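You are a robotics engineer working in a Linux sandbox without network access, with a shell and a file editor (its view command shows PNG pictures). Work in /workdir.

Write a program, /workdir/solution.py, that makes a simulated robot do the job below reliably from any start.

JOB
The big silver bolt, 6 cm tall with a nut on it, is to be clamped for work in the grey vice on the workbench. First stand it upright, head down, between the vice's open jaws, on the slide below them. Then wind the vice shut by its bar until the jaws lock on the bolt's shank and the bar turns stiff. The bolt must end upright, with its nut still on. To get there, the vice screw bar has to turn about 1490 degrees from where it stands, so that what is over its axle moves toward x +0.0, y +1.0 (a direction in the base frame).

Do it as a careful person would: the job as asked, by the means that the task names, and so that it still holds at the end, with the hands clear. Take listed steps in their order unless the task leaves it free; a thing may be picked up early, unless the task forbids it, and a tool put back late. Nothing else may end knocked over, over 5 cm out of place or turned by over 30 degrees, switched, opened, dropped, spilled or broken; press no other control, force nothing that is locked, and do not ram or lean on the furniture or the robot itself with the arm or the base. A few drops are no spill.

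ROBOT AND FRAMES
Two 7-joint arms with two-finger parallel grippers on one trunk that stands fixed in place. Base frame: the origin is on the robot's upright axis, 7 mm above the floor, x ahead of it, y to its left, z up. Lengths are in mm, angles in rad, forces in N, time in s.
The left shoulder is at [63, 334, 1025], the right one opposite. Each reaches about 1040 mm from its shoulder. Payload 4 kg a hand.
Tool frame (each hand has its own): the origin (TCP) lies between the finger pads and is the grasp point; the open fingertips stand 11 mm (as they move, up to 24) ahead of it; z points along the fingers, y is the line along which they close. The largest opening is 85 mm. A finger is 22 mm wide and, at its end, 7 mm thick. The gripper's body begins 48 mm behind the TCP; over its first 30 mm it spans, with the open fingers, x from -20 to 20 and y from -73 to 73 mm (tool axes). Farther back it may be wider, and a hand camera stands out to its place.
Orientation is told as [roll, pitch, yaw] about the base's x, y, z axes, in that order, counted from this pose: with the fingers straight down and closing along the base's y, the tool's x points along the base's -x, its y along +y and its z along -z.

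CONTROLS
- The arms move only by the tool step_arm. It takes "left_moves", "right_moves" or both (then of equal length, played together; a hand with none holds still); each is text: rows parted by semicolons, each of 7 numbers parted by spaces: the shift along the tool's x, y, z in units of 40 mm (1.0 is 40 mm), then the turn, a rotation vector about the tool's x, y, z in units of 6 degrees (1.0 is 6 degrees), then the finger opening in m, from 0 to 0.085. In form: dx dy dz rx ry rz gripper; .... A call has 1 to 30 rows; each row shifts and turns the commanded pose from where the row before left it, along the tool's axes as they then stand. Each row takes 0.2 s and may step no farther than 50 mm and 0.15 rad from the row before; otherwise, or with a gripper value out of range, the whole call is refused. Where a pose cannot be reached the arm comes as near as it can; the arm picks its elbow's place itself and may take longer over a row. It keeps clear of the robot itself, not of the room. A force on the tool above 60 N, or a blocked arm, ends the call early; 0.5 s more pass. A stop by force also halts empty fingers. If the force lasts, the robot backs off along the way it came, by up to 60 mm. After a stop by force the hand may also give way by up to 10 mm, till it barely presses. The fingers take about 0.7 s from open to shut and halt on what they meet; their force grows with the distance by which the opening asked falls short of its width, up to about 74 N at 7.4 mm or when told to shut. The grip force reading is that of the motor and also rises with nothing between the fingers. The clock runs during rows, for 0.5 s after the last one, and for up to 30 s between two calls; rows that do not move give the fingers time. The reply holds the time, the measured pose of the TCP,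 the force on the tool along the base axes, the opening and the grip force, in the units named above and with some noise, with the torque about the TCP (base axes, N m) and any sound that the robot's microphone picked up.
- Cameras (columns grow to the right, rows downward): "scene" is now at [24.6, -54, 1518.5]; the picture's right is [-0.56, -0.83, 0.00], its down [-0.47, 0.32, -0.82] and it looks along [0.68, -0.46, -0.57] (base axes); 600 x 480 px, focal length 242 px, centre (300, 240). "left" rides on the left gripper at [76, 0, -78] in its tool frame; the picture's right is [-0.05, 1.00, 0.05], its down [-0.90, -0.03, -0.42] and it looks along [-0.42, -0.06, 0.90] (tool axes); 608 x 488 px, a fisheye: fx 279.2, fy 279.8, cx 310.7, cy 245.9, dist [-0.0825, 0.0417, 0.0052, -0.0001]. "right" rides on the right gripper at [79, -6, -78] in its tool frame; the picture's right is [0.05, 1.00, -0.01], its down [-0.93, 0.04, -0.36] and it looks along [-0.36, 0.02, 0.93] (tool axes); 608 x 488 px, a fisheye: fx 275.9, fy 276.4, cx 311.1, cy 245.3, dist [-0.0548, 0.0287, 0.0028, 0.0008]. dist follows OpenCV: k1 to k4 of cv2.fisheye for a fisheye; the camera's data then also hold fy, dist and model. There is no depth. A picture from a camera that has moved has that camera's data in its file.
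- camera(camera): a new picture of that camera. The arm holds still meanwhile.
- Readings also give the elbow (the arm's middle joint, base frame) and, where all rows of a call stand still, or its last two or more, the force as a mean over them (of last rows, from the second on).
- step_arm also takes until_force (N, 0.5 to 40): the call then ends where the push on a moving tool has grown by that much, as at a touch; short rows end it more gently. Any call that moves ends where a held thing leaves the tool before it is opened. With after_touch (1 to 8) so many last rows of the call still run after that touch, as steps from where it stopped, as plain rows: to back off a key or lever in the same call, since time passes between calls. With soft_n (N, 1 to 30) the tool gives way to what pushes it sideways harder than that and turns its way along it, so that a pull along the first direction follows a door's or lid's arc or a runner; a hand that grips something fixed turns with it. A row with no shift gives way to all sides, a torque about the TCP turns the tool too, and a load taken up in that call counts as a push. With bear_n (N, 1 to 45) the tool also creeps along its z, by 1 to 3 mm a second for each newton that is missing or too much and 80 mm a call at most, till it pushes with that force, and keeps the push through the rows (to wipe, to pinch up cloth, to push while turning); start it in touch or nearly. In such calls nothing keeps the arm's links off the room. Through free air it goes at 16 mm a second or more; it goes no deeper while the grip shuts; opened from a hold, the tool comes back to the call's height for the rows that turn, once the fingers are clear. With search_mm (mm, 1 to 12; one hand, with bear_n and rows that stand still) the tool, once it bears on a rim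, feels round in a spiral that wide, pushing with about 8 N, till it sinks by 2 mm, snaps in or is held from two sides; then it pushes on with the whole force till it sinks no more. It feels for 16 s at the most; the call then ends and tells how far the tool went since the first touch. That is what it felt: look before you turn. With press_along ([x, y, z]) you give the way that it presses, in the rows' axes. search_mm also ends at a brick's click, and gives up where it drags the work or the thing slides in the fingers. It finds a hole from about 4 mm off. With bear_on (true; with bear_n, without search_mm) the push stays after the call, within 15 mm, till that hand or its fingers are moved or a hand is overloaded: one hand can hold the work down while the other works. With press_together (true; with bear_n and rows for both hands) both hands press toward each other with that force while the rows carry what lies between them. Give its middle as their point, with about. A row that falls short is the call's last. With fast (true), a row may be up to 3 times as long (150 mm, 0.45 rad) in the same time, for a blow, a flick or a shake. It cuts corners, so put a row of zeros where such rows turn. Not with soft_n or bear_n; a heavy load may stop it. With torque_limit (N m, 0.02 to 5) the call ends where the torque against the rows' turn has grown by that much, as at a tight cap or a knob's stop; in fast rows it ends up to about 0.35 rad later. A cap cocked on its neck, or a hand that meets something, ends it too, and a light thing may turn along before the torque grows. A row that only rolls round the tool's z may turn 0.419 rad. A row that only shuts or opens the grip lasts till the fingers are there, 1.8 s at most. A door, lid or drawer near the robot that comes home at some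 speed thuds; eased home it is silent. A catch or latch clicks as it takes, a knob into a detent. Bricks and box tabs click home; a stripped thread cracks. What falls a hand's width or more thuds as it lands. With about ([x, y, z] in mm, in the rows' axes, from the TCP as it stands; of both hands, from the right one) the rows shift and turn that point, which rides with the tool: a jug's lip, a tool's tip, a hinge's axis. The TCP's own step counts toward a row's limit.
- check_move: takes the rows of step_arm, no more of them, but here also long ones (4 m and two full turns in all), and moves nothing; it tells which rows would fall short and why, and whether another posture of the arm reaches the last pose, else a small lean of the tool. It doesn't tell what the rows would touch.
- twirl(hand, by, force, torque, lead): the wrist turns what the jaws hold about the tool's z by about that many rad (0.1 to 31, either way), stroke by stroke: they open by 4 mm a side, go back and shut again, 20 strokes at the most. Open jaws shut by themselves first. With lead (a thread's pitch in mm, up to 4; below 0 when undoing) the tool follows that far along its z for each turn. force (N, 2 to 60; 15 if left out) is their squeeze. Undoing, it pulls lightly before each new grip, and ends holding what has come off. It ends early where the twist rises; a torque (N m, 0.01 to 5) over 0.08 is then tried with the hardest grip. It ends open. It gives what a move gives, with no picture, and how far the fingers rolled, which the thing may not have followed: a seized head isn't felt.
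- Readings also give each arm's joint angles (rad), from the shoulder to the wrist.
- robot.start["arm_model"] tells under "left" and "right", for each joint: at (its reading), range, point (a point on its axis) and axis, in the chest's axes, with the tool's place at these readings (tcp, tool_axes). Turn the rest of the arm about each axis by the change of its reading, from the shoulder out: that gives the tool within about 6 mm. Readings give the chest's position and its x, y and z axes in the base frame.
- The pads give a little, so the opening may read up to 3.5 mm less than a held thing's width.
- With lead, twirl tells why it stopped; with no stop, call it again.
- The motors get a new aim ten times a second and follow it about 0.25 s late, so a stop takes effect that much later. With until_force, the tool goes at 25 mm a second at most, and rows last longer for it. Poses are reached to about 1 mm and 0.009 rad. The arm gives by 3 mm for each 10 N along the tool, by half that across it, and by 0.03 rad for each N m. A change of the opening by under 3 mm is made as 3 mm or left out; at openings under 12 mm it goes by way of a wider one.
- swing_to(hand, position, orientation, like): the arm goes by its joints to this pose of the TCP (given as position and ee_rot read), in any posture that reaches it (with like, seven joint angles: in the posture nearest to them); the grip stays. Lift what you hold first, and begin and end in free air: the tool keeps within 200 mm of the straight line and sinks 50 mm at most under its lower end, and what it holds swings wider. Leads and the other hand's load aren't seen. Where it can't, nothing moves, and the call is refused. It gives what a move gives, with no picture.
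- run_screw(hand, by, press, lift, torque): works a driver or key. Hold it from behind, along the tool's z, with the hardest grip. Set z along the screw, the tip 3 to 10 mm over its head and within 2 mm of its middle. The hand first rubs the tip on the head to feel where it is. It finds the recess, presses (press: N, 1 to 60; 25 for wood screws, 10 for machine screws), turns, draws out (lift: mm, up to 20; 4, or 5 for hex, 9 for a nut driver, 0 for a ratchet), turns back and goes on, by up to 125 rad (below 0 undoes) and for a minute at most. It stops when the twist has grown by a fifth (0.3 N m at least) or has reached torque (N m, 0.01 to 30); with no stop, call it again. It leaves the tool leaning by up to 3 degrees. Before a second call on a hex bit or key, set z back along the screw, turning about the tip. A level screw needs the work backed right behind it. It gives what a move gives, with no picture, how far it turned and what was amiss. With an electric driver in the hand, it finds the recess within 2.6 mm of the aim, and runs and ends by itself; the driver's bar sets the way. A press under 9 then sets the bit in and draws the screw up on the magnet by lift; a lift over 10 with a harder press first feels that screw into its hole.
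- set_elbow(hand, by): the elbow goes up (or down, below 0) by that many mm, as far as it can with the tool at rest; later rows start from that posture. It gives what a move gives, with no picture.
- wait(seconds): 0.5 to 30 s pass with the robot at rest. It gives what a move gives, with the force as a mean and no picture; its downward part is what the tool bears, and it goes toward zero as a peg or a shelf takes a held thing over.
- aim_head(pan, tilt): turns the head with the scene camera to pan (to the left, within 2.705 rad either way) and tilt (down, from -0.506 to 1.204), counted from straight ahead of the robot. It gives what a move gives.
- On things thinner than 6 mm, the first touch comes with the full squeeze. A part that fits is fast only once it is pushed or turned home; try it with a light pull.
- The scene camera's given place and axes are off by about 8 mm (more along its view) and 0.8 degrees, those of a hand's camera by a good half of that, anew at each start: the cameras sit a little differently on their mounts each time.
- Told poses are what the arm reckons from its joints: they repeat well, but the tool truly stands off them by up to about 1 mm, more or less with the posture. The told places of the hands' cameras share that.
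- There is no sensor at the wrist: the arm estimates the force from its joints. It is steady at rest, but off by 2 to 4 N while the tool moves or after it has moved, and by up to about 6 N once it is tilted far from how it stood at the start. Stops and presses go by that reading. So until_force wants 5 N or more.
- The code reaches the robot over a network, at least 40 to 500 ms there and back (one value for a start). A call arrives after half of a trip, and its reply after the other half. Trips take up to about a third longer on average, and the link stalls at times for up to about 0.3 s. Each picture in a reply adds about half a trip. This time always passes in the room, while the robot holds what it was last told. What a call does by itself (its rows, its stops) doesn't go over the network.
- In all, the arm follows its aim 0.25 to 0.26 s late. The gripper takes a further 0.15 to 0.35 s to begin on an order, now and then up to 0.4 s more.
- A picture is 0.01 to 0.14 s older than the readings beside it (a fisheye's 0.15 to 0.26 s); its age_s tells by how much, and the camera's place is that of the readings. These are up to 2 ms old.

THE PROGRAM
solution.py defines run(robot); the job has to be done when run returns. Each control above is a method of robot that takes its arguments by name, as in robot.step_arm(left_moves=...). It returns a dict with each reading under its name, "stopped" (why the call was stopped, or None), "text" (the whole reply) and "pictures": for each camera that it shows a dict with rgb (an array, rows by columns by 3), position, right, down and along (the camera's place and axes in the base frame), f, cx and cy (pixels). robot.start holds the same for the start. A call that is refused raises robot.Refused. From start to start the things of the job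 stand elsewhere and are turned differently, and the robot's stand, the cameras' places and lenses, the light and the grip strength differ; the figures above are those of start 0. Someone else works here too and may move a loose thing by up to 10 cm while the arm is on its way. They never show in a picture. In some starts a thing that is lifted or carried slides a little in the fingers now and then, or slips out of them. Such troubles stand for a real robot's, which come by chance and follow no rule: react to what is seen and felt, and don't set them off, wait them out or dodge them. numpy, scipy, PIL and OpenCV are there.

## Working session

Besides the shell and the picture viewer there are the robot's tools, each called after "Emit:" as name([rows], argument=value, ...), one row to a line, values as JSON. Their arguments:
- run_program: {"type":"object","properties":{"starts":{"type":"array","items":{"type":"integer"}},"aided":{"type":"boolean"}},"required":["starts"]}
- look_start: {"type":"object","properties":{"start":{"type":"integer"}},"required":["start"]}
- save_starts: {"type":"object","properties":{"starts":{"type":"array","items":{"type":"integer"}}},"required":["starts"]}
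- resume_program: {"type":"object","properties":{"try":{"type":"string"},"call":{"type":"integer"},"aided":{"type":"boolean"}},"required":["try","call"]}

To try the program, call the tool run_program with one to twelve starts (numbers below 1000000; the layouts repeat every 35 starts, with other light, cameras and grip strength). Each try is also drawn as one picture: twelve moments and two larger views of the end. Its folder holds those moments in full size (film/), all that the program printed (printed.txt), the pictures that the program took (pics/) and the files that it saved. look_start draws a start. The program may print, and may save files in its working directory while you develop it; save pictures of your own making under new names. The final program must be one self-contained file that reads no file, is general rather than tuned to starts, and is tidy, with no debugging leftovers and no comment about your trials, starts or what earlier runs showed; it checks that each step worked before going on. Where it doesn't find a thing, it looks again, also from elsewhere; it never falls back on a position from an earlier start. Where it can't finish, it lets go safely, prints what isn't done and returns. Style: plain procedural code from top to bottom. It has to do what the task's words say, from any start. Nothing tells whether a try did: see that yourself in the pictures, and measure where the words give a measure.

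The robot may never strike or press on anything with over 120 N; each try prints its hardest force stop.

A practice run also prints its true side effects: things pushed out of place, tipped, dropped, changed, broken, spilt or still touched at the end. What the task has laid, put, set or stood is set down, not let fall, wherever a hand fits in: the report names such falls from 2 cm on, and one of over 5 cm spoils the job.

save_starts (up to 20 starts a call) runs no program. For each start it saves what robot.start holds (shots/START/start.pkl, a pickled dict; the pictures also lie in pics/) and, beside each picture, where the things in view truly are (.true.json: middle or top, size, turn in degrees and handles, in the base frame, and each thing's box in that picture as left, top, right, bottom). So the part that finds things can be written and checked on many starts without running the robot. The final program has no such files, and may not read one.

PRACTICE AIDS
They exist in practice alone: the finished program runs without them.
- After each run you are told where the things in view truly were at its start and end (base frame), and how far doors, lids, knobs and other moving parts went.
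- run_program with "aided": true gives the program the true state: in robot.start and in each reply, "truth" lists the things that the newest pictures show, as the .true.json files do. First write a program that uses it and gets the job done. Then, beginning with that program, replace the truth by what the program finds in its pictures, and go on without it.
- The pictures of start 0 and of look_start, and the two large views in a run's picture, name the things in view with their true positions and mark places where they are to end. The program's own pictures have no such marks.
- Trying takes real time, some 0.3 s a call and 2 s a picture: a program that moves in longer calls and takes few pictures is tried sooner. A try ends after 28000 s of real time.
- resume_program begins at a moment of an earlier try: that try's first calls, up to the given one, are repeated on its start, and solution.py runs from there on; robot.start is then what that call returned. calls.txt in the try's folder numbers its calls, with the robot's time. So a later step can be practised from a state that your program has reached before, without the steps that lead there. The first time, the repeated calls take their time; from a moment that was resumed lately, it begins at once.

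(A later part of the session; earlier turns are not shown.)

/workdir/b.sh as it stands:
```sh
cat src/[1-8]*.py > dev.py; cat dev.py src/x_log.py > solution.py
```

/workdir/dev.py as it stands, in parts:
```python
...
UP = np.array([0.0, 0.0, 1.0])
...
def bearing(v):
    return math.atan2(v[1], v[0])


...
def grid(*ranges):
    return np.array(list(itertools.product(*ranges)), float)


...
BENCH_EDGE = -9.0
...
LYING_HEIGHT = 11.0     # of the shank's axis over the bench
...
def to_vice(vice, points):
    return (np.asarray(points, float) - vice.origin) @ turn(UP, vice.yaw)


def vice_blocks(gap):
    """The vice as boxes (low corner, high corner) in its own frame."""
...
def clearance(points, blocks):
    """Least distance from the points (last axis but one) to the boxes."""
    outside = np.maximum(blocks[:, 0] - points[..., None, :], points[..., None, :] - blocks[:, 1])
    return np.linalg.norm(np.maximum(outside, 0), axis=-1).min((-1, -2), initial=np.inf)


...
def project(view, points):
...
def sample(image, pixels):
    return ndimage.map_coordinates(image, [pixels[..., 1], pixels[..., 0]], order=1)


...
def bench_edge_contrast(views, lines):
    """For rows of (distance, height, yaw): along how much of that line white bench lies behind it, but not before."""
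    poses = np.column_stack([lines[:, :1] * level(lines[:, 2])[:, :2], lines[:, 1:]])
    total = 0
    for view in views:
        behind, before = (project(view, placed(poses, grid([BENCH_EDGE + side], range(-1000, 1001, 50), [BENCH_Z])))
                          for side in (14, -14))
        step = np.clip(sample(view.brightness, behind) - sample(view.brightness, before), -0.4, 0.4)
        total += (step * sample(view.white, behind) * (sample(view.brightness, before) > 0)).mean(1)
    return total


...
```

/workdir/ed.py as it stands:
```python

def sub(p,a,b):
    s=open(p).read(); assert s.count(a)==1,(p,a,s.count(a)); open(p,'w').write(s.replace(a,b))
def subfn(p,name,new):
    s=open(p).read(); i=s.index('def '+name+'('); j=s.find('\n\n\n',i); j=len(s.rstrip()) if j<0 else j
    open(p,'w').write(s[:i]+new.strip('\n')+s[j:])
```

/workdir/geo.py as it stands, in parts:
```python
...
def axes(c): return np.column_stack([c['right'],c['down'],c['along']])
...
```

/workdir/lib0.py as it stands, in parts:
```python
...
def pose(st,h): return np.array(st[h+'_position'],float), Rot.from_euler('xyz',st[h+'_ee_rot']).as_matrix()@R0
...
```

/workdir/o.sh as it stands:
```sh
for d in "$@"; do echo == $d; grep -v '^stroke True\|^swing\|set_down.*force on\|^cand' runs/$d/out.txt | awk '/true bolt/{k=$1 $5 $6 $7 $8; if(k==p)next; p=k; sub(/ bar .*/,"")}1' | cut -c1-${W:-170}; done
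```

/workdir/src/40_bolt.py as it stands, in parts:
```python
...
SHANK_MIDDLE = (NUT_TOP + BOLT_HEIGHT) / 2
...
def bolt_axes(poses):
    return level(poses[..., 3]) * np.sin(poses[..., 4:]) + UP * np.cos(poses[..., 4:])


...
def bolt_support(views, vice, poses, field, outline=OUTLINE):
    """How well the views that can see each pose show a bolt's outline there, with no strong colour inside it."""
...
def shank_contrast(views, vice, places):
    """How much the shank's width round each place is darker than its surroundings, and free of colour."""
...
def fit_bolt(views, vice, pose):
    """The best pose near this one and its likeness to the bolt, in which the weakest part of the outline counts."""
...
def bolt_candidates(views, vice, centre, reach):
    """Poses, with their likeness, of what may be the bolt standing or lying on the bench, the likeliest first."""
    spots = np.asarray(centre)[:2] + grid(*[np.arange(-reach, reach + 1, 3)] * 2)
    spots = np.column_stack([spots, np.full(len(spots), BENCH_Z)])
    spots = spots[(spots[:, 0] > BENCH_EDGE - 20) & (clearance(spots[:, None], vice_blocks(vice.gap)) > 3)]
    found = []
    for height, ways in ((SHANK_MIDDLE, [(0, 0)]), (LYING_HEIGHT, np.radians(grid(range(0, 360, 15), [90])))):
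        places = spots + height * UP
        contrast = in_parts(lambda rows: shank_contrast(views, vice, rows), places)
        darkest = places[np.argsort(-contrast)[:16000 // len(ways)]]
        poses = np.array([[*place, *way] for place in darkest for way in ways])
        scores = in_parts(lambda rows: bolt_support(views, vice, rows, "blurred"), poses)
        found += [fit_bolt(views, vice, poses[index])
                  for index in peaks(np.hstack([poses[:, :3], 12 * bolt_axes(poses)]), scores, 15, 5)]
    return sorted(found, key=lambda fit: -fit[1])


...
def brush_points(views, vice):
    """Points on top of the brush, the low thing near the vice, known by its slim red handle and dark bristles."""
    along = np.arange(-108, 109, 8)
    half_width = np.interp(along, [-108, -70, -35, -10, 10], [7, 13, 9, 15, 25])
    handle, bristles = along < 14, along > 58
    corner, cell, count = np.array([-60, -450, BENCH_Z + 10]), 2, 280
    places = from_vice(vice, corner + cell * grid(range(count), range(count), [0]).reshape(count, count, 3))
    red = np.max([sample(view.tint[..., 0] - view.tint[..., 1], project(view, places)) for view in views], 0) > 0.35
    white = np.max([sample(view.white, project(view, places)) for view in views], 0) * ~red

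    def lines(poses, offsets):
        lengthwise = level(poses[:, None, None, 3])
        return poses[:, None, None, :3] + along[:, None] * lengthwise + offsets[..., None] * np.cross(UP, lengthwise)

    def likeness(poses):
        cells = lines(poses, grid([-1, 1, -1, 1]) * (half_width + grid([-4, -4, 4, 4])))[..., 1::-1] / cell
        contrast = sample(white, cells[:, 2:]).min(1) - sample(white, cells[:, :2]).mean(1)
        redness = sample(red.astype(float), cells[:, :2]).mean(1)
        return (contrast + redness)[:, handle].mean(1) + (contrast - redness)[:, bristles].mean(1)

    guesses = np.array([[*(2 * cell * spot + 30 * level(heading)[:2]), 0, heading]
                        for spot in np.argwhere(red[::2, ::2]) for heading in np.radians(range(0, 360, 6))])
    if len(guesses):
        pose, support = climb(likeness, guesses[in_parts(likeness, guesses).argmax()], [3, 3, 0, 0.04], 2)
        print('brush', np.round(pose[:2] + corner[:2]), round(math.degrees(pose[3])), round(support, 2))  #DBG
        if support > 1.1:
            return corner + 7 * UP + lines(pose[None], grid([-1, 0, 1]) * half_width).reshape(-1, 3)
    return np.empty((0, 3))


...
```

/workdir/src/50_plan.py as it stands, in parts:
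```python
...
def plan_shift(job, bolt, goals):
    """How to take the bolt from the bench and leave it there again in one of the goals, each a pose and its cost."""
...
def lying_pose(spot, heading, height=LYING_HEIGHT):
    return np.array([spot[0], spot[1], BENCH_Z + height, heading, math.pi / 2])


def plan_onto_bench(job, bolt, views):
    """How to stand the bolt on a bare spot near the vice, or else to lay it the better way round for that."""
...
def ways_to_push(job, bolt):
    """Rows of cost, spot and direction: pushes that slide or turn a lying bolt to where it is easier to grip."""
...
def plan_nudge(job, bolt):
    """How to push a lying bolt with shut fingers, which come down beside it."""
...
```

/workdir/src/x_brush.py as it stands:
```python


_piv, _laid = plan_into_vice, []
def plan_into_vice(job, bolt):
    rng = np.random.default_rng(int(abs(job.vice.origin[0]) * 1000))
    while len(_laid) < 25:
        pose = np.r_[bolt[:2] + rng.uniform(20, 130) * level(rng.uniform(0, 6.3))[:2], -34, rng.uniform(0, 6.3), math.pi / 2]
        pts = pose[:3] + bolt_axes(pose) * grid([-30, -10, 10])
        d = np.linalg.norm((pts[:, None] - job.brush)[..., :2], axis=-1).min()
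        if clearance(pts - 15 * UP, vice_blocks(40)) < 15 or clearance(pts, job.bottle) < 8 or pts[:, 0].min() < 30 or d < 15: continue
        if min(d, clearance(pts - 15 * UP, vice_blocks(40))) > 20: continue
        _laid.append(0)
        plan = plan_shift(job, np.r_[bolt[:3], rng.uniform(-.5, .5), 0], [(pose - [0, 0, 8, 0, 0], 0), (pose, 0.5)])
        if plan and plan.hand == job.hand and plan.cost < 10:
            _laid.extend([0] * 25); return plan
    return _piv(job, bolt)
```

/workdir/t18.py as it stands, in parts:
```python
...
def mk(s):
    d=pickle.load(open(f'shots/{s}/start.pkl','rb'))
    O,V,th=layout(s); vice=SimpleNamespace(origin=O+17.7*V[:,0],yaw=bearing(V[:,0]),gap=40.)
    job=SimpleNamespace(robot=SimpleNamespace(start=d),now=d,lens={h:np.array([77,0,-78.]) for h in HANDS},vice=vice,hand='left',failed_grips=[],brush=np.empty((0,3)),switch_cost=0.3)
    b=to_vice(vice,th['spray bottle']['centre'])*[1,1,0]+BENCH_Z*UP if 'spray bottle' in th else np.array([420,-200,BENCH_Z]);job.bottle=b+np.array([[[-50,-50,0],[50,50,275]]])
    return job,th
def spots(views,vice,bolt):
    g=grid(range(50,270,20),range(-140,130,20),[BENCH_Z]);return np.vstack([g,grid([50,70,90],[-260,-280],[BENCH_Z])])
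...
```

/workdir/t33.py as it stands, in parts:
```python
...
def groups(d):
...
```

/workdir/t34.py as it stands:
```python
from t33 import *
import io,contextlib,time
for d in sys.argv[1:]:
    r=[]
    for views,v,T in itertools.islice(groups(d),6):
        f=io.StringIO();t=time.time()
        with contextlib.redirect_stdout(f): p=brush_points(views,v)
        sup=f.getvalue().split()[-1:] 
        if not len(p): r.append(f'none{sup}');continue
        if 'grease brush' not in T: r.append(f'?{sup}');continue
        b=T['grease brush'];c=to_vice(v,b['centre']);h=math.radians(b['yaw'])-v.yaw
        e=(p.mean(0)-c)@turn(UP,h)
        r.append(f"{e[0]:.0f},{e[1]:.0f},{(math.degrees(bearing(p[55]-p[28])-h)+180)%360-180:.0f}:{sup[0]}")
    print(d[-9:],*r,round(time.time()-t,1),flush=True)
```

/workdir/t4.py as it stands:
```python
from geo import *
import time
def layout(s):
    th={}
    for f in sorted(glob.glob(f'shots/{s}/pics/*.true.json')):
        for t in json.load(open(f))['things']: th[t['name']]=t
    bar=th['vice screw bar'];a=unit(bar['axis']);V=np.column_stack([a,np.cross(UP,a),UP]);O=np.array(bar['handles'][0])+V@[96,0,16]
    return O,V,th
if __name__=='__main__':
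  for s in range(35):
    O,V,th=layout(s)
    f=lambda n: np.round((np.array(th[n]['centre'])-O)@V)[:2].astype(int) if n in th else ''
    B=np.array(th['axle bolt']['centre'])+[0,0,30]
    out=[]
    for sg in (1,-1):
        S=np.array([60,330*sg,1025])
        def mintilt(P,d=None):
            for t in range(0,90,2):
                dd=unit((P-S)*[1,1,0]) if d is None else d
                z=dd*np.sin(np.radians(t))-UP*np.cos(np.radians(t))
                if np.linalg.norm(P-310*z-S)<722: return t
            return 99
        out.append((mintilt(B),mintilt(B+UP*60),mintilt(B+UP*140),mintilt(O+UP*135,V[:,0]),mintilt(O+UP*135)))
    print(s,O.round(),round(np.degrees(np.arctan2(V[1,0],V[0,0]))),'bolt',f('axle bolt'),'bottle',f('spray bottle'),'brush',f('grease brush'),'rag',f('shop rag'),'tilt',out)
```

Emit:
run_program(starts=[0,9,31], aided=true)

```text
start 0: the program ran to its end; ended at 713 s after 300 calls; force stops 0; side effects: axle bolt tipped; picture: runs/030_start0/film.png
truly, at the start (base frame, mm): axle bolt middle [705.0, -515.0, 883.0], turned 45.0 degrees; vice screw bar middle [426.0, -410.0, 899.0], turned to 2280.0 degrees (shut 0.0, open 200.0); vice jaw middle [523.0, -411.0, 915.0], slid to 38.0 (shut 0.0, open 80.0); axle nut middle [705.0, -515.0, 869.0], turned 45.0 degrees
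truly, at the end (base frame, mm): axle bolt middle [641.0, -596.0, 872.0], turned 85.0 degrees; vice jaws top [520.0, -411.0, 915.0], turned -91.0 degrees; vice screw bar middle [426.0, -410.0, 899.0], turned to 2280.0 degrees (shut 0.0, open 200.0)
truly, parts that move: vice screw bar turns from 0 (shut) to 200 (open) degrees: 2280 at the start, 2280 to 2280 on the way, 2280 at the end; vice jaw slides from 0 (shut) to 80 (open) mm: 38 at the start, 38 to 38 on the way, 38 at the end; spray bottle trigger turns from 0 (shut) to 20 (open) degrees: -0 at the start, -0 to -0 on the way, -0 at the end; cleaner power switch turns from -9 (shut) to 9 (open) degrees: -9 at the start, -9 to -9 on the way, -9 at the end; cleaner start button slides from 0 (shut) to 2 (open) mm: -0 at the start, -0 to -0 on the way, -0 at the end; cleaner timer dial turns from 0 (shut) to 180 (open) degrees: 0 at the start, 0 to 0 on the way, 0 at the end; cleaner lid turns from 0 (shut) to 105 (open) degrees: -0 at the start, -0 to -0 on the way, -0 at the end
Not done: the bolt is not to be found on the bench; it is not in the vice, and the vice is not wound shut.

start 9: the program ran to its end; ended at 727 s after 269 calls; force stops 0; side effects: none; picture: runs/030_start9/film.png
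truly, at the start (base frame, mm): axle bolt middle [842.0, -202.0, 892.0], turned 156.0 degrees; vice screw bar middle [707.0, 110.0, 908.0], turned to 2280.0 degrees (shut 0.0, open 200.0); scouring pad middle [570.0, -291.0, 867.0]
truly, at the end (base frame, mm): axle bolt middle [775.0, 29.0, 954.0], turned -156.0 degrees; vice screw bar middle [724.0, 89.0, 908.0], turned to 702.9 degrees (shut 0.0, open 200.0)
truly, parts that move: vice screw bar turns from 0 (shut) to 200 (open) degrees: 2280 at the start, 702.9 to 2280 on the way, 702.9 at the end; vice jaw slides from 0 (shut) to 80 (open) mm: 38 at the start, 11.7 to 38 on the way, 11.7 at the end; spray bottle trigger turns from 0 (shut) to 20 (open) degrees: -0 at the start, -0 to -0 on the way, -0 at the end; cleaner power switch turns from -9 (shut) to 9 (open) degrees: -9 at the start, -9 to -9 on the way, -9 at the end; cleaner start button slides from 0 (shut) to 2 (open) mm: -0 at the start, -0 to -0 on the way, -0 at the end; cleaner timer dial turns from 0 (shut) to 180 (open) degrees: 0 at the start, 0 to 0 on the way, 0 at the end; cleaner lid turns from 0 (shut) to 105 (open) degrees: -0 at the start, -0 to -0 on the way, -0 at the end
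Done: the bolt stands clamped in the vice.

start 31: the program ran to its end; ended at 410 s after 154 calls; force stops 0; side effects: none; picture: runs/030_start31/film.png
truly, at the start (base frame, mm): axle bolt middle [841.0, -105.0, 883.0], turned 93.0 degrees; vice screw bar middle [548.0, -15.0, 900.0], turned to 2280.0 degrees (shut 0.0, open 200.0); vice jaw middle [644.0, -27.0, 916.0], slid to 38.0 (shut 0.0, open 80.0); scouring pad middle [727.0, -399.0, 859.0]
truly, at the end (base frame, mm): axle bolt middle [652.0, -28.0, 945.0], turned 38.0 degrees; vice jaws top [641.0, -26.0, 916.0], turned -97.0 degrees; vice screw bar middle [574.0, -18.0, 900.0], turned to 702.6 degrees (shut 0.0, open 200.0)
truly, parts that move: vice screw bar turns from 0 (shut) to 200 (open) degrees: 2280 at the start, 702.6 to 2280 on the way, 702.6 at the end; vice jaw slides from 0 (shut) to 80 (open) mm: 38 at the start, 11.7 to 38 on the way, 11.7 at the end; spray bottle trigger turns from 0 (shut) to 20 (open) degrees: -0 at the start, -0 to -0 on the way, -0 at the end; cleaner power switch turns from -9 (shut) to 9 (open) degrees: -9 at the start, -9 to -9 on the way, -9 at the end; cleaner start button slides from 0 (shut) to 2 (open) mm: -0 at the start, -0 to -0 on the way, -0 at the end; cleaner timer dial turns from 0 (shut) to 180 (open) degrees: 0 at the start, 0 to 0 on the way, 0 at the end; cleaner lid turns from 0 (shut) to 105 (open) degrees: -0 at the start, -0 to -0 on the way, -0 at the end
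Done: the bolt stands clamped in the vice.
```

```bash
cd /workdir; cat > q.sh <<'E'
W=150 sh o.sh $(ls runs | grep ^$1) | grep -v '^check\|wind_shut\|^fit\|sweep\|^stroke\|^tip\|^The bolt\|^seated\|still_there\|between_jaws\|^brush\|^transfer\|true bolt\|let_go' | sed 's/^bolt \[[^(]*(\(\[[^)]*\)).*/seen \1/; s/array//g; s/  */ /g' | cut -c1-105
E
sh q.sh 030
```

```text
== 030_start0
seen [167.7, -100.8, -20.5, 0.0, 0.0], 0.46
plan right (16.0, 0.0, 45, ([ 156.4, -196.9, -34. , 2. , 1.6]), ([55., 45.])) 11.49
seen [116.1, -190.1, -42.0, 1.5, 1.3], 0.39
plan right ('nudge', ([1. , 0.3, 0. ]), ([ 117., -184., -51.]), 84, 4, -0.5, 0.3, -1.4) 15.63
 ! nudge 190.9 row 5 (right hand): force on [-67.9 -19.1 4.5] [ 79. -190. -27.] [-0.6, 0.9, 0.7] 0.0 
seen [116.4, -193.2, -49.9, 1.4, 1.7], 0.22
seen [115.2, -189.4, -43.1, 1.5, 1.3], 0.47
plan right ('nudge', ([ 0.9, -0.5, -0. ]), ([ 116., -183., -51.]), 84, 4, -0.5, 0.3, -1.4) 15.53
 ! nudge 270.9 row 5 (right hand): force on [-60.2 36.6 8.6] [ 81. -160. -23.] [-0.5, -0.2, 2.0] 0.0 
seen [116.4, -191.6, -42.4, 1.5, 1.3], 0.38
plan right (25.0, 0.2, 45, ([ 170. , -100. , -46. , 3.9, 1.6]), ([10., 10.])) 2.56
 ! transfer 335.4 row 9 (right hand): the held thing left the tool [ 0.3 -0.9 -0.3] [ 114. -217. 15.] [-0
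seen [163.2, -160.8, -20.5, 0.0, 0.0], 0.2
seen [239.1, -379.4, -44.4, 1.1, 1.1], 0.21
seen [451.3, -322.7, -20.5, 0.0, 0.0], 0.2
seen [105.1, -166.9, -40.7, 1.5, 1.3], 0.44
plan right (16.0, 0.0, 45, ([170. , -80. , -20.5, 0.8, 0. ]), ([35., 55.])) 1.24
 ! take_bolt 468.4 row 2 (right hand): force on [0. 1.8 8. ] [ 105. -161. -22.] [1.0, 1.0, 1.8] 32.1 
seen [303.2, 48.4, -50.6, 6.3, 1.8], 0.24
seen [396.7, -141.2, -20.5, 0.0, 0.0], 0.34
seen [593.7, -116.7, -20.5, 0.0, 0.0], 0.21
seen [640.7, -225.3, -20.5, 0.0, 0.0], 0.23
bolt [ 640.6875 -225.3125] 1 []
seen [167.1, -165.2, -20.5, 0.0, 0.0], 0.2
seen [393.2, -137.0, -20.5, 0.0, 0.0], 0.24
seen [224.3, -152.1, -56.2, -0.1, 1.3], 0.19
seen [390.8, -131.4, -20.5, 0.0, 0.0], 0.26
seen [461.9, -323.1, -20.5, 0.0, 0.0], 0.15
Not done: the bolt is not to be found on the bench; it is not in the vice, and the vice is not wound shut
== 030_start31
seen [189.1, -54.1, -20.5, 0.0, 0.0], 0.5
plan right (16.0, 0.0, 45, ([ 273.8, -138.8, -34. , 2.9, 1.6]), ([45., 47.])) 2.02
 ! take_bolt 117.6 [ 0.8 -1.6 5.1] [146. -47. 30.] [0.9, 0.4, 7.5] 31.6 [0.586, 0.874, 0.164, 1.117, 0.66
 ! take_bolt 120.1 [-2.8 1.9 -5.7] [101. -53. 148.] [1.4, 1.1, 0.3] 31.6 [0.634, 0.677, 0.15, 1.127, 0.63
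seen [189.0, -54.5, -20.5, 0.0, 0.0], 0.49
plan right [60. 36.] 0.59
Done: the bolt stands clamped in the vice.
== 030_start9
seen [214.2, -92.5, -20.5, 0.0, 0.0], 0.54
plan right (16.0, 0.0, 45, ([205.9, -67.8, -34. , 6.2, 1.6]), ([65., 50.])) 2.12
seen [212.0, -54.7, -54.2, 6.0, 1.5], 0.54
plan right ('nudge', ([-0.3, -1. , 0. ]), ([218., -56., -51.]), 345, 4, 0.0, 0.6, 0.0) 2.53
seen [184.4, -89.3, -49.1, 5.0, 1.7], 0.66
plan right ('nudge', ([-0.8, -0.6, 0. ]), ([186., -95., -51.]), 285, 4, -0.5, 0.6, 0.0) 2.78
seen [151.3, -90.9, -52.7, 4.2, 1.6], 0.65
plan right (16.0, 1.46, 45, ([ 170. , -140. , -20.5, 2.4, 0. ]), ([39., 55.])) 3.13
seen [174.3, -142.7, -20.5, 0.0, 0.0], 0.56
plan left [ 0. 44.] 0.92
seen [172.0, -145.4, -20.5, 0.0, 0.0], 0.55
plan left [ 0. 44.] 0.62
Done: the bolt stands clamped in the vice.
```

```bash
cd /workdir; grep 'find_bolt\|^bolt' runs/030_start0/out.txt | awk '/^bolt/{print substr($0,1,150); next} {k=$5 $6 $7 $8; if(k!=p) print substr($0,1,60); p=k}' | tail -14; cat > t36.py <<'E'
from t33 import *
G=list(groups('030_start0'))
ims=[]
for n in (5,8,9):
    views,v,T=G[n]
    for w in views:
        c=project(w,np.array(T['axle bolt']['centre'],float)).astype(int)
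        ims.append(cv2.resize(cv2.getRectSubPix(w.rgb.astype('uint8')[...,::-1].copy(),(100,100),(float(c[0]),float(c[1]))),(200,200)))
cv2.imwrite('v/a.png',np.vstack([np.hstack(ims[i:i+6]) for i in (0,6)]))
E
python t36.py
```

```text
bolt [ 163.23006601 -160.75110729] 4 [([239.1, -379.4, -44.4, 1.1, 1.1], 0.21), ([161.1, -152.9, -20.5, 0.0, 0.0], 0.17), ([232.5, -381.9, -43.1, 3.4,
bolt [ 239.10506601 -379.43860729] 4 [([451.3, -322.7, -20.5, 0.0, 0.0], 0.2), ([451.3, -322.7, -20.5, 0.0, 0.0], 0.2), ([439.3, -504.0, -20.5, 0.0, 0
bolt [ 170. -120.] 4 [([105.1, -166.9, -40.7, 1.5, 1.3], 0.44), ([166.2, -158.5, -20.5, 0.0, 0.0], 0.16), ([158.7, -145.2, -20.5, 0.0, 0.0], 0.13), ([
    find_bolt 476.9 true bolt [ 106.4 -182.9  -41.6] 75 bar 
bolt [ 105.0625 -166.9375] 4 [([303.2, 48.4, -50.6, 6.3, 1.8], 0.24), ([254.2, -376.4, -45.9, 0.4, 1.3], 0.15), ([228.0, -391.2, -49.1, 3.7, 1.4], 0.1
bolt [303.1875  48.4375] 4 [([396.7, -141.2, -20.5, 0.0, 0.0], 0.34), ([394.1, -137.6, -20.5, 0.0, 0.0], 0.28), ([204.5, -150.0, -55.3, 3.1, 1.4], 0.2
bolt [ 396.6875 -141.1875] 4 [([593.7, -116.7, -20.5, 0.0, 0.0], 0.21), ([593.7, -116.7, -20.5, 0.0, 0.0], 0.21), ([578.5, -313.9, -45.9, 5.7, 1.7], 0
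bolt [ 593.6875 -116.6875] 2 [([640.7, -225.3, -20.5, 0.0, 0.0], 0.23), ([617.4, -132.9, -20.5, 0.0, 0.0], 0.19), ([492.2, -311.0, -51.0, 0.7, 1.3], 0
bolt [ 640.6875 -225.3125] 1 []
bolt [ 170. -120.] 4 [([167.1, -165.2, -20.5, 0.0, 0.0], 0.2), ([205.4, -186.1, -51.2, 3.2, 1.6], 0.16), ([373.9, -163.4, -20.5, 0.0, 0.0], 0.12), ([3
bolt [170.  80.] 4 [([393.2, -137.0, -20.5, 0.0, 0.0], 0.24), ([393.2, -137.0, -20.5, 0.0, 0.0], 0.24), ([166.4, -143.2, -53.8, 3.2, 1.6], 0.23), ([16
bolt [ 170. -330.] 4 [([224.3, -152.1, -56.2, -0.1, 1.3], 0.19), ([-13.1, -134.1, -50.4, 1.4, 1.5], 0.17), ([102.4, -214.0, -20.5, 0.0, 0.0], 0.11), (
bolt [380.  80.] 4 [([390.8, -131.4, -20.5, 0.0, 0.0], 0.26), ([395.3, -137.6, -20.5, 0.0, 0.0], 0.25), ([206.1, -146.6, -50.8, 3.1, 1.4], 0.22), ([60
bolt [ 380. -330.] 4 [([461.9, -323.1, -20.5, 0.0, 0.0], 0.15), ([479.9, -325.0, -20.5, 0.0, 0.0], 0.15), ([598.2, -206.5, -20.5, 0.0, 0.0], 0.14), ([
```

View /workdir/v/a.png

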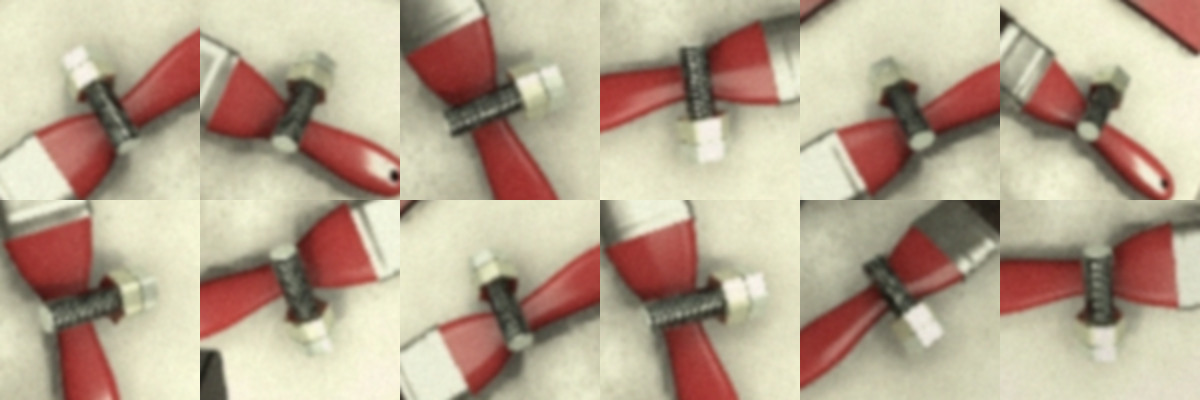

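```bash
cd /workdir; python - <<'E'
from ed import *
sub('src/40_bolt.py','''    handle, bristles = along < 14, along > 58
''','''    handle, bristles = along < 14, along > 56
''')
sub('src/40_bolt.py','''    white = np.max([sample(view.white, project(view, places)) for view in views], 0) * ~red
''','''    dark = np.max([sample(view.brightness - np.percentile(view.brightness, 95), project(view, places))
                   for view in views], 0) < -0.9
''')
sub('src/40_bolt.py','''        contrast = sample(white, cells[:, 2:]).min(1) - sample(white, cells[:, :2]).mean(1)
        redness = sample(red.astype(float), cells[:, :2]).mean(1)
        return (contrast + redness)[:, handle].mean(1) + (contrast - redness)[:, bristles].mean(1)
''','''        total = 0
        for part, area in ((handle, red), (bristles, dark & ~red)):
            hits = sample(area.astype(float), cells)
            total += (hits[:, :2].mean(1) * np.where(part, 1, -1) - hits[:, 2:].mean(1)).sum(1) / part.sum()
        return total
''')
sub('src/40_bolt.py','support > 1.1','support > 0.8')
sub('src/40_bolt.py','''    spots = spots[(spots[:, 0] > BENCH_EDGE - 20) & (clearance(spots[:, None], vice_blocks(vice.gap)) > 3)]
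    found = []
    for height, ways in ((SHANK_MIDDLE, [(0, 0)]), (LYING_HEIGHT, np.radians(grid(range(0, 360, 15), [90])))):
        places = spots + height * UP
''','''    found = []
    for height, tilt in ((SHANK_MIDDLE, 0), (LYING_HEIGHT, 90), (2 * LYING_HEIGHT, 78)):
        ways, places = np.radians(grid(range(0, 360, 15) if tilt else [0], [tilt])), spots + height * UP
        places = places[(places[:, 0] > BENCH_EDGE - 20)
                        & (clearance((places if tilt else spots)[:, None], vice_blocks(vice.gap)) > 5)]
''')
sub('src/40_bolt.py','of what may be the bolt standing or lying on the bench, the likeliest first','of what may be the bolt (standing, lying or propped up), the likeliest first')
E
sh b.sh; (python t34.py $(ls runs | grep '^028\|^025\|^030') > o1.txt & python t34.py $(ls runs | grep '^027\|^020') > o2.txt; wait); cat o1.txt o2.txt | cut -c1-110
cat > t37.py <<'E'
from t33 import *
import time
for d in sys.argv[1:]:
    r=[]
    for views,v,T in itertools.islice(groups(d),11):
        if 'axle bolt' not in T: continue
        c=to_vice(v,T['axle bolt']['centre'])
        w=views[0]; aim=np.mean([to_vice(v,w.place+w.axes[:,2]*270) for w in views],0)
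        if math.dist(aim[:2],c[:2])>130: continue
        t=time.time();F=bolt_candidates(views,v,c,220)
        near=lambda p: np.linalg.norm(p[:3]-11.5*bolt_axes(p)-c)
        good=max([s for p,s in F if near(p)<7],default=0);bad=max([s for p,s in F if near(p)>40],default=0)
        r.append(f"{good*100:.0f}/{bad*100:.0f}"+('' if near(F[0][0])<7 else '!'))
    print(d[-11:],*r,round(time.time()-t,1),flush=True)
E
(python t37.py $(ls runs | grep '^028\|^025\|^030') > o1.txt & python t37.py $(ls runs | grep '^027\|^029') > o2.txt; wait); cat o1.txt o2.txt
```

```text
_start849 -4,3,0:1.68 -4,2,-1:1.68 -4,1,0:1.77 -5,2,1:1.79 1,-2,2:1.62 -0,-1,1:1.73 1.2
8_start17 -1,-0,-1:1.7 -1,-1,1:1.71 -1,-1,-1:1.73 -1,-2,1:1.75 -2,-1,-0:1.77 -2,1,-1:1.75 1.2
8_start23 -3,1,0:1.69 -2,0,0:1.73 -2,0,1:1.79 -5,-1,0:1.45 -2,0,-1:1.75 -5,-1,1:1.61 1.2
8_start30 -1,0,0:1.76 -3,1,-1:1.79 -2,2,-1:1.74 -3,1,-1:1.77 -2,1,-0:1.69 -1,2,-0:1.7 1.2
8_start31 -4,-0,1:1.75 -2,0,1:1.81 -6,-1,0:1.76 -5,-1,-0:1.84 -4,1,0:1.84 -3,-2,2:1.74 0.9
30_start0 -5,2,-0:1.73 -4,-0,-1:1.78 -3,1,-1:1.77 -4,1,-1:1.79 -3,2,0:1.73 -3,-0,-1:1.68 1.1
0_start31 -2,0,1:1.77 -2,2,0:1.77 0.9
30_start9 -2,0,1:1.81 -2,0,1:1.81 -4,1,0:1.87 -2,0,1:1.81 -2,1,0:1.81 -1,-2,1:1.72 1.3
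0_start12 -3,2,-1:1.74 -1,-2,1:1.71 -3,-1,1:1.7 -1,-1,1:1.79 1.0
20_start2 -2,1,-1:1.78 -3,0,1:1.8 -4,0,0:1.74 -3,-1,0:1.77 -2,0,1:1.79 -1,-1,-0:1.82 1.0
0_start24 -1,0,-0:1.71 -1,-1,-0:1.71 -0,0,-1:1.8 -1,-1,1:1.74 1.2
27_start0 -5,2,-1:1.72 -7,1,1:1.52 -3,1,1:1.61 -2,2,1:1.75 -2,0,1:1.68 -4,1,-0:1.7 1.1
7_start17 -2,-1,0:1.72 -2,-2,-1:1.67 -2,-1,-1:1.8 -1,-1,1:1.78 -0,-0,1:1.8 -2,-1,1:1.74 1.0
7_start25 -4,1,0:1.72 -4,1,0:1.74 1.1
27_start6 -2,-1,1:1.32 -2,-0,1:1.75 -4,-0,1:1.39 -3,0,0:1.6 -4,-1,1:1.75 -1,-1,0:1.72 1.1
27_start9 -2,-0,1:1.81 -1,1,-1:1.77 -1,1,0:1.73 -1,-0,-0:1.82 -1,1,-1:1.77 -2,-1,1:1.77 1.1
25_start849 32/18! 37/14 46/23 50/17 54/20 43/19 53/21 57/19 51/16 48/16 5.7
028_start17 51/19 44/16 50/17 38/14! 62/11 52/13 5.8
028_start23 60/15 57/14 66/12 46/15 51/19 55/20 61/15 50/18 5.6
028_start30 43/17 56/19 52/19 55/20 63/19 61/17 51/18 59/15 5.2
028_start31 46/17 43/15 45/15 47/20 50/23 47/15 47/16 39/19 44/15 44/18 70/12 5.4
030_start0 46/16 38/24 31/16 47/26 39/18 0/21! 35/14 44/33 0/18! 5.4
030_start31 50/12 49/19 5.4
030_start9 54/20 53/19 66/22 65/28 56/25 56/14 5.8
027_start0 46/18 49/22 47/22 40/22 38/20 57/21 50/20 46/23 57/25 48/20 5.4
027_start17 54/19 37/19 45/19 54/20 43/20 54/20 58/15 58/16 66/17 59/15 58/18 5.5
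027_start25 50/24 50/26 6.0
027_start6 57/14 50/17 40/28 29/19 47/12 58/27 45/15 5.5
027_start9 49/19 49/25 43/17 56/14 56/25 53/12 5.9
029_start17 52/16 48/15 60/13 57/16 62/28 64/19 60/28 47/20 44/23 0/14! 38/14 5.9
029_start23 53/15 53/19 53/14 59/15 5.6
029_start24 53/15 6.1
029_start29 46/16 44/19 55/23 44/24 7.1
029_start30 44/15 40/20 54/14 5.8
029_start31 43/11 39/18 56/15 55/14 5.5
029_start7 49/14 49/16 5.5
```

```bash
cd /workdir; sed -i 's/support > 0.8/support > 1/' src/40_bolt.py; sh b.sh; cat > t38.py <<'E'
from t33 import *
np.set_printoptions(suppress=True,precision=2)
for d,ns in (('030_start0',(5,8,9)),('029_start17',(9,10,11))):
  G=list(groups(d))
  for n in ns:
    views,v,T=G[n];c=to_vice(v,T['axle bolt']['centre']);tilt=math.radians(T['axle bolt']['tilt'])
    P=np.array([[*(c+11.5*bolt_axes(np.array([0,0,0,h,tilt]))),h,tilt] for h in np.radians(range(0,360,10))])
    p,s=fit_bolt(views,v,P[bolt_support(views,v,P,'blurred').argmax()])
    g=np.column_stack([c[:2]+grid(*[np.arange(-220,221,3)]*2),np.full(147**2,-40 if tilt<1.45 else -51)]);g=g[(g[:,0]>-29)&(clearance(g[:,None],vice_blocks(40))>5)]
    C=shank_contrast(views,v,g);m=np.linalg.norm(g[:,:2]-p[:2],axis=1)<4
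    print(d,n,c,p,round(s,2),C[m].max().round(2),(C>C[m].max()).sum(),[(a.round(1),round(b,2)) for a,b in bolt_candidates(views,v,c,220)[:1]])
E
python t38.py
```

```text
030_start0 5 [ 105.29 -178.87  -41.62] [ 105.29 -168.32  -40.52    1.52    1.3 ] 0.28 1.4 245 [(array([ 163.4, -160.7,  -20.5,    0. ,    0. ]), np.float64(0.21))]
030_start0 8 [ 105.29 -178.87  -41.62] [ 105.11 -166.82  -40.52    1.53    1.26] 0.44 1.52 158 [(array([ 105.2, -166.7,  -40.2,    1.5,    1.3]), np.float64(0.44))]
030_start0 9 [ 106.36 -182.85  -41.62] [ 106.36 -172.31  -41.27    1.52    1.2 ] 0.34 1.4 168 [(array([ 231. , -178. ,  -51.8,    4.7,    1.4]), np.float64(0.18))]
029_start17 9 [208.49 -92.53 -50.5 ] [218.51 -83.91 -55.95   0.96   1.36] 0.53 1.6 0 [(array([218.2, -83.8, -55.6,   1. ,   1.3]), np.float64(0.53))]
029_start17 10 [264.28 -75.82 -50.5 ] [271.53 -70.92 -51.15   0.61   1.74] 0.39 1.6 0 [(array([271.3, -70.8, -50.9,   0.6,   1.7]), np.float64(0.38))]
029_start17 11 [300.92 -47.35 -50.5 ] [309.77 -44.75 -51.53   0.36   1.71] 0.32 1.6 0 [(array([ 534.3, -191. ,  -42.1,    4. ,    1.1]), np.float64(0.32))]
```

```bash
cd /workdir; python - <<'E'
from ed import *
sub('src/40_bolt.py','scores, 15, 5)]','scores, 15, 10)]')
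sub('src/40_bolt.py','''    return sorted(found, key=lambda fit: -fit[1])''','''    return sorted(found, key=lambda fit: math.dist(fit[0][:2], centre[:2]) / 4000 - fit[1])''')
E
sh b.sh; python t38.py | cut -c1-200; sed -n '/^def bolt_candidates/,/^def find_tip/p;/^def brush_points/,/^def bare_spots/p' src/40_bolt.py
```

```text
030_start0 5 [ 105.29 -178.87  -41.62] [ 105.29 -168.32  -40.52    1.52    1.3 ] 0.28 1.4 245 [(array([ 105.2, -168.1,  -40.6,    1.5,    1.3]), np.float64(0.29))]
030_start0 8 [ 105.29 -178.87  -41.62] [ 105.11 -166.82  -40.52    1.53    1.26] 0.44 1.52 158 [(array([ 105. , -166.9,  -40.7,    1.5,    1.3]), np.float64(0.44))]
030_start0 9 [ 106.36 -182.85  -41.62] [ 106.36 -172.31  -41.27    1.52    1.2 ] 0.34 1.4 168 [(array([ 106.3, -172.2,  -41.1,    1.5,    1.2]), np.float64(0.35))]
029_start17 9 [208.49 -92.53 -50.5 ] [218.51 -83.91 -55.95   0.96   1.36] 0.53 1.6 0 [(array([218.2, -83.8, -55.6,   1. ,   1.3]), np.float64(0.53))]
029_start17 10 [264.28 -75.82 -50.5 ] [271.53 -70.92 -51.15   0.61   1.74] 0.39 1.6 0 [(array([271.3, -70.8, -50.9,   0.6,   1.7]), np.float64(0.38))]
029_start17 11 [300.92 -47.35 -50.5 ] [309.77 -44.75 -51.53   0.36   1.71] 0.32 1.6 0 [(array([310. , -44.8, -51.8,   0.4,   1.7]), np.float64(0.32))]
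def bolt_candidates(views, vice, centre, reach):
    """Poses, with their likeness, of what may be the bolt (standing, lying or propped up), the likeliest first."""
    spots = np.asarray(centre)[:2] + grid(*[np.arange(-reach, reach + 1, 3)] * 2)
    spots = np.column_stack([spots, np.full(len(spots), BENCH_Z)])
    found = []
    for height, tilt in ((SHANK_MIDDLE, 0), (LYING_HEIGHT, 90), (2 * LYING_HEIGHT, 78)):
        ways, places = np.radians(grid(range(0, 360, 15) if tilt else [0], [tilt])), spots + height * UP
        places = places[(places[:, 0] > BENCH_EDGE - 20)
                        & (clearance((places if tilt else spots)[:, None], vice_blocks(vice.gap)) > 5)]
        contrast = in_parts(lambda rows: shank_contrast(views, vice, rows), places)
        darkest = places[np.argsort(-contrast)[:16000 // len(ways)]]
        poses = np.array([[*place, *way] for place in darkest for way in ways])
        scores = in_parts(lambda rows: bolt_support(views, vice, rows, "blurred"), poses)
        found += [fit_bolt(views, vice, poses[index])
                  for index in peaks(np.hstack([poses[:, :3], 12 * bolt_axes(poses)]), scores, 15, 10)]
    return sorted(found, key=lambda fit: math.dist(fit[0][:2], centre[:2]) / 4000 - fit[1])


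def find_tip(views, vice):
def brush_points(views, vice):
    """Points on top of the brush, the low thing near the vice, known by its slim red handle and dark bristles."""
    along = np.arange(-108, 109, 8)
    half_width = np.interp(along, [-108, -70, -35, -10, 10], [7, 13, 9, 15, 25])
    handle, bristles = along < 14, along > 56
    corner, cell, count = np.array([-60, -450, BENCH_Z + 10]), 2, 280
    places = from_vice(vice, corner + cell * grid(range(count), range(count), [0]).reshape(count, count, 3))
    red = np.max([sample(view.tint[..., 0] - view.tint[..., 1], project(view, places)) for view in views], 0) > 0.35
    dark = np.max([sample(view.brightness - np.percentile(view.brightness, 95), project(view, places))
                   for view in views], 0) < -0.9

    def lines(poses, offsets):
        lengthwise = level(poses[:, None, None, 3])
        return poses[:, None, None, :3] + along[:, None] * lengthwise + offsets[..., None] * np.cross(UP, lengthwise)

    def likeness(poses):
        cells = lines(poses, grid([-1, 1, -1, 1]) * (half_width + grid([-4, -4, 4, 4])))[..., 1::-1] / cell
        total = 0
        for part, area in ((handle, red), (bristles, dark & ~red)):
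            hits = sample(area.astype(float), cells)
            total += (hits[:, :2].mean(1) * np.where(part, 1, -1) - hits[:, 2:].mean(1)).sum(1) / part.sum()
        return total

    guesses = np.array([[*(2 * cell * spot + 30 * level(heading)[:2]), 0, heading]
                        for spot in np.argwhere(red[::2, ::2]) for heading in np.radians(range(0, 360, 6))])
    if len(guesses):
        pose, support = climb(likeness, guesses[in_parts(likeness, guesses).argmax()], [3, 3, 0, 0.04], 2)
        print('brush', np.round(pose[:2] + corner[:2]), round(math.degrees(pose[3])), round(support, 2))  #DBG
        if support > 1:
            return corner + 7 * UP + lines(pose[None], grid([-1, 0, 1]) * half_width).reshape(-1, 3)
    return np.empty((0, 3))


def bare_spots(views, vice, bolt):
```

```bash
cd /workdir; cat > t39.py <<'E'
from t18 import *
for s,(x,y,h) in ((17,(218,-84,55)),(17,(164,-67,294)),(24,(163,-14,335)),(9,(233,-2,42)),(9,(147,3,180)),(17,(271,-71,35))):
    job,th=mk(s);pose=lying_pose([x,y],math.radians(h))
    p=plan_shift(job,pose,[(pose,0)]);p2=plan_onto_bench(job,pose,[])
    W=ways_to_push(job,pose);q=plan_nudge(job,pose)
    print(s,x,y,h,p and (p.hand,p.width,round(p.cost,1)),p2 and round(p2.cost,1),[(round(c,1),round(math.degrees(bearing(w))),'t'*(math.dist(sp,pose[:3])<10)) for c,sp,w in W],q and (q.hand,q.way))
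E
python t39.py | sed 's/array//g; s/  */ /g'
```

```text
17 218 -84 55 ('right', 25.0, 2.1) 8.2 [(4.1, 120, ''), (4.6, 150, ''), (3.5, 180, ''), (2.3, -150, ''), (2.1, -120, ''), (2.6, -90, ''), (2.9, -14, 't'), (2.9, -37, 't'), (2.9, -60, 't')] ('left', ('nudge', ([-0.9, -0.5, 0. ]), ([ 201., -109., -51.]), 55, 17, 0.5, 1.1, 0.0))
17 164 -67 294 None None [(3.7, -90, ''), (2.8, -60, '')] None
24 163 -14 335 None None [(3.8, 0, ''), (4.7, -90, ''), (3.6, -60, ''), (2.8, -30, '')] None
9 233 -2 42 None None [(3.1, 0, ''), (3.8, 30, ''), (6.8, -150, ''), (2.7, -120, ''), (2.2, -90, ''), (2.3, -60, ''), (2.8, -30, ''), (3.5, -27, 't'), (3.5, -50, 't'), (3.5, -73, 't'), (3.0, 111, 't'), (3.0, 134, 't'), (3.0, 157, 't')] ('right', ('nudge', ([ 0.5, -0.9, 0. ]), ([211., -22., -51.]), 42, 4, 0.0, 0.6, 1.4))
9 147 3 180 None None [(3.7, 0, ''), (4.1, 30, ''), (7.4, -90, ''), (3.1, -60, ''), (3.5, -30, ''), (7.1, -111, 't'), (7.1, -88, 't'), (7.1, -65, 't')] ('right', ('nudge', ([ 0.5, -0.9, 0. ]), ([177., 3., -51.]), 180, 17, 0.5, 0.9, 1.4))
17 271 -71 35 None None [(2.7, 180, ''), (2.5, -150, ''), (2.5, -120, ''), (3.3, -90, ''), (3.5, -34, 't'), (3.5, -57, 't'), (3.5, -80, 't')] None
```

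```bash
cd /workdir; sh b.sh; cat src/x_brush.py >> solution.py; awk 'length>120 && !/#DBG/' dev.py; ls runs | tail -3
```

```text
030_start0
030_start31
030_start9
```

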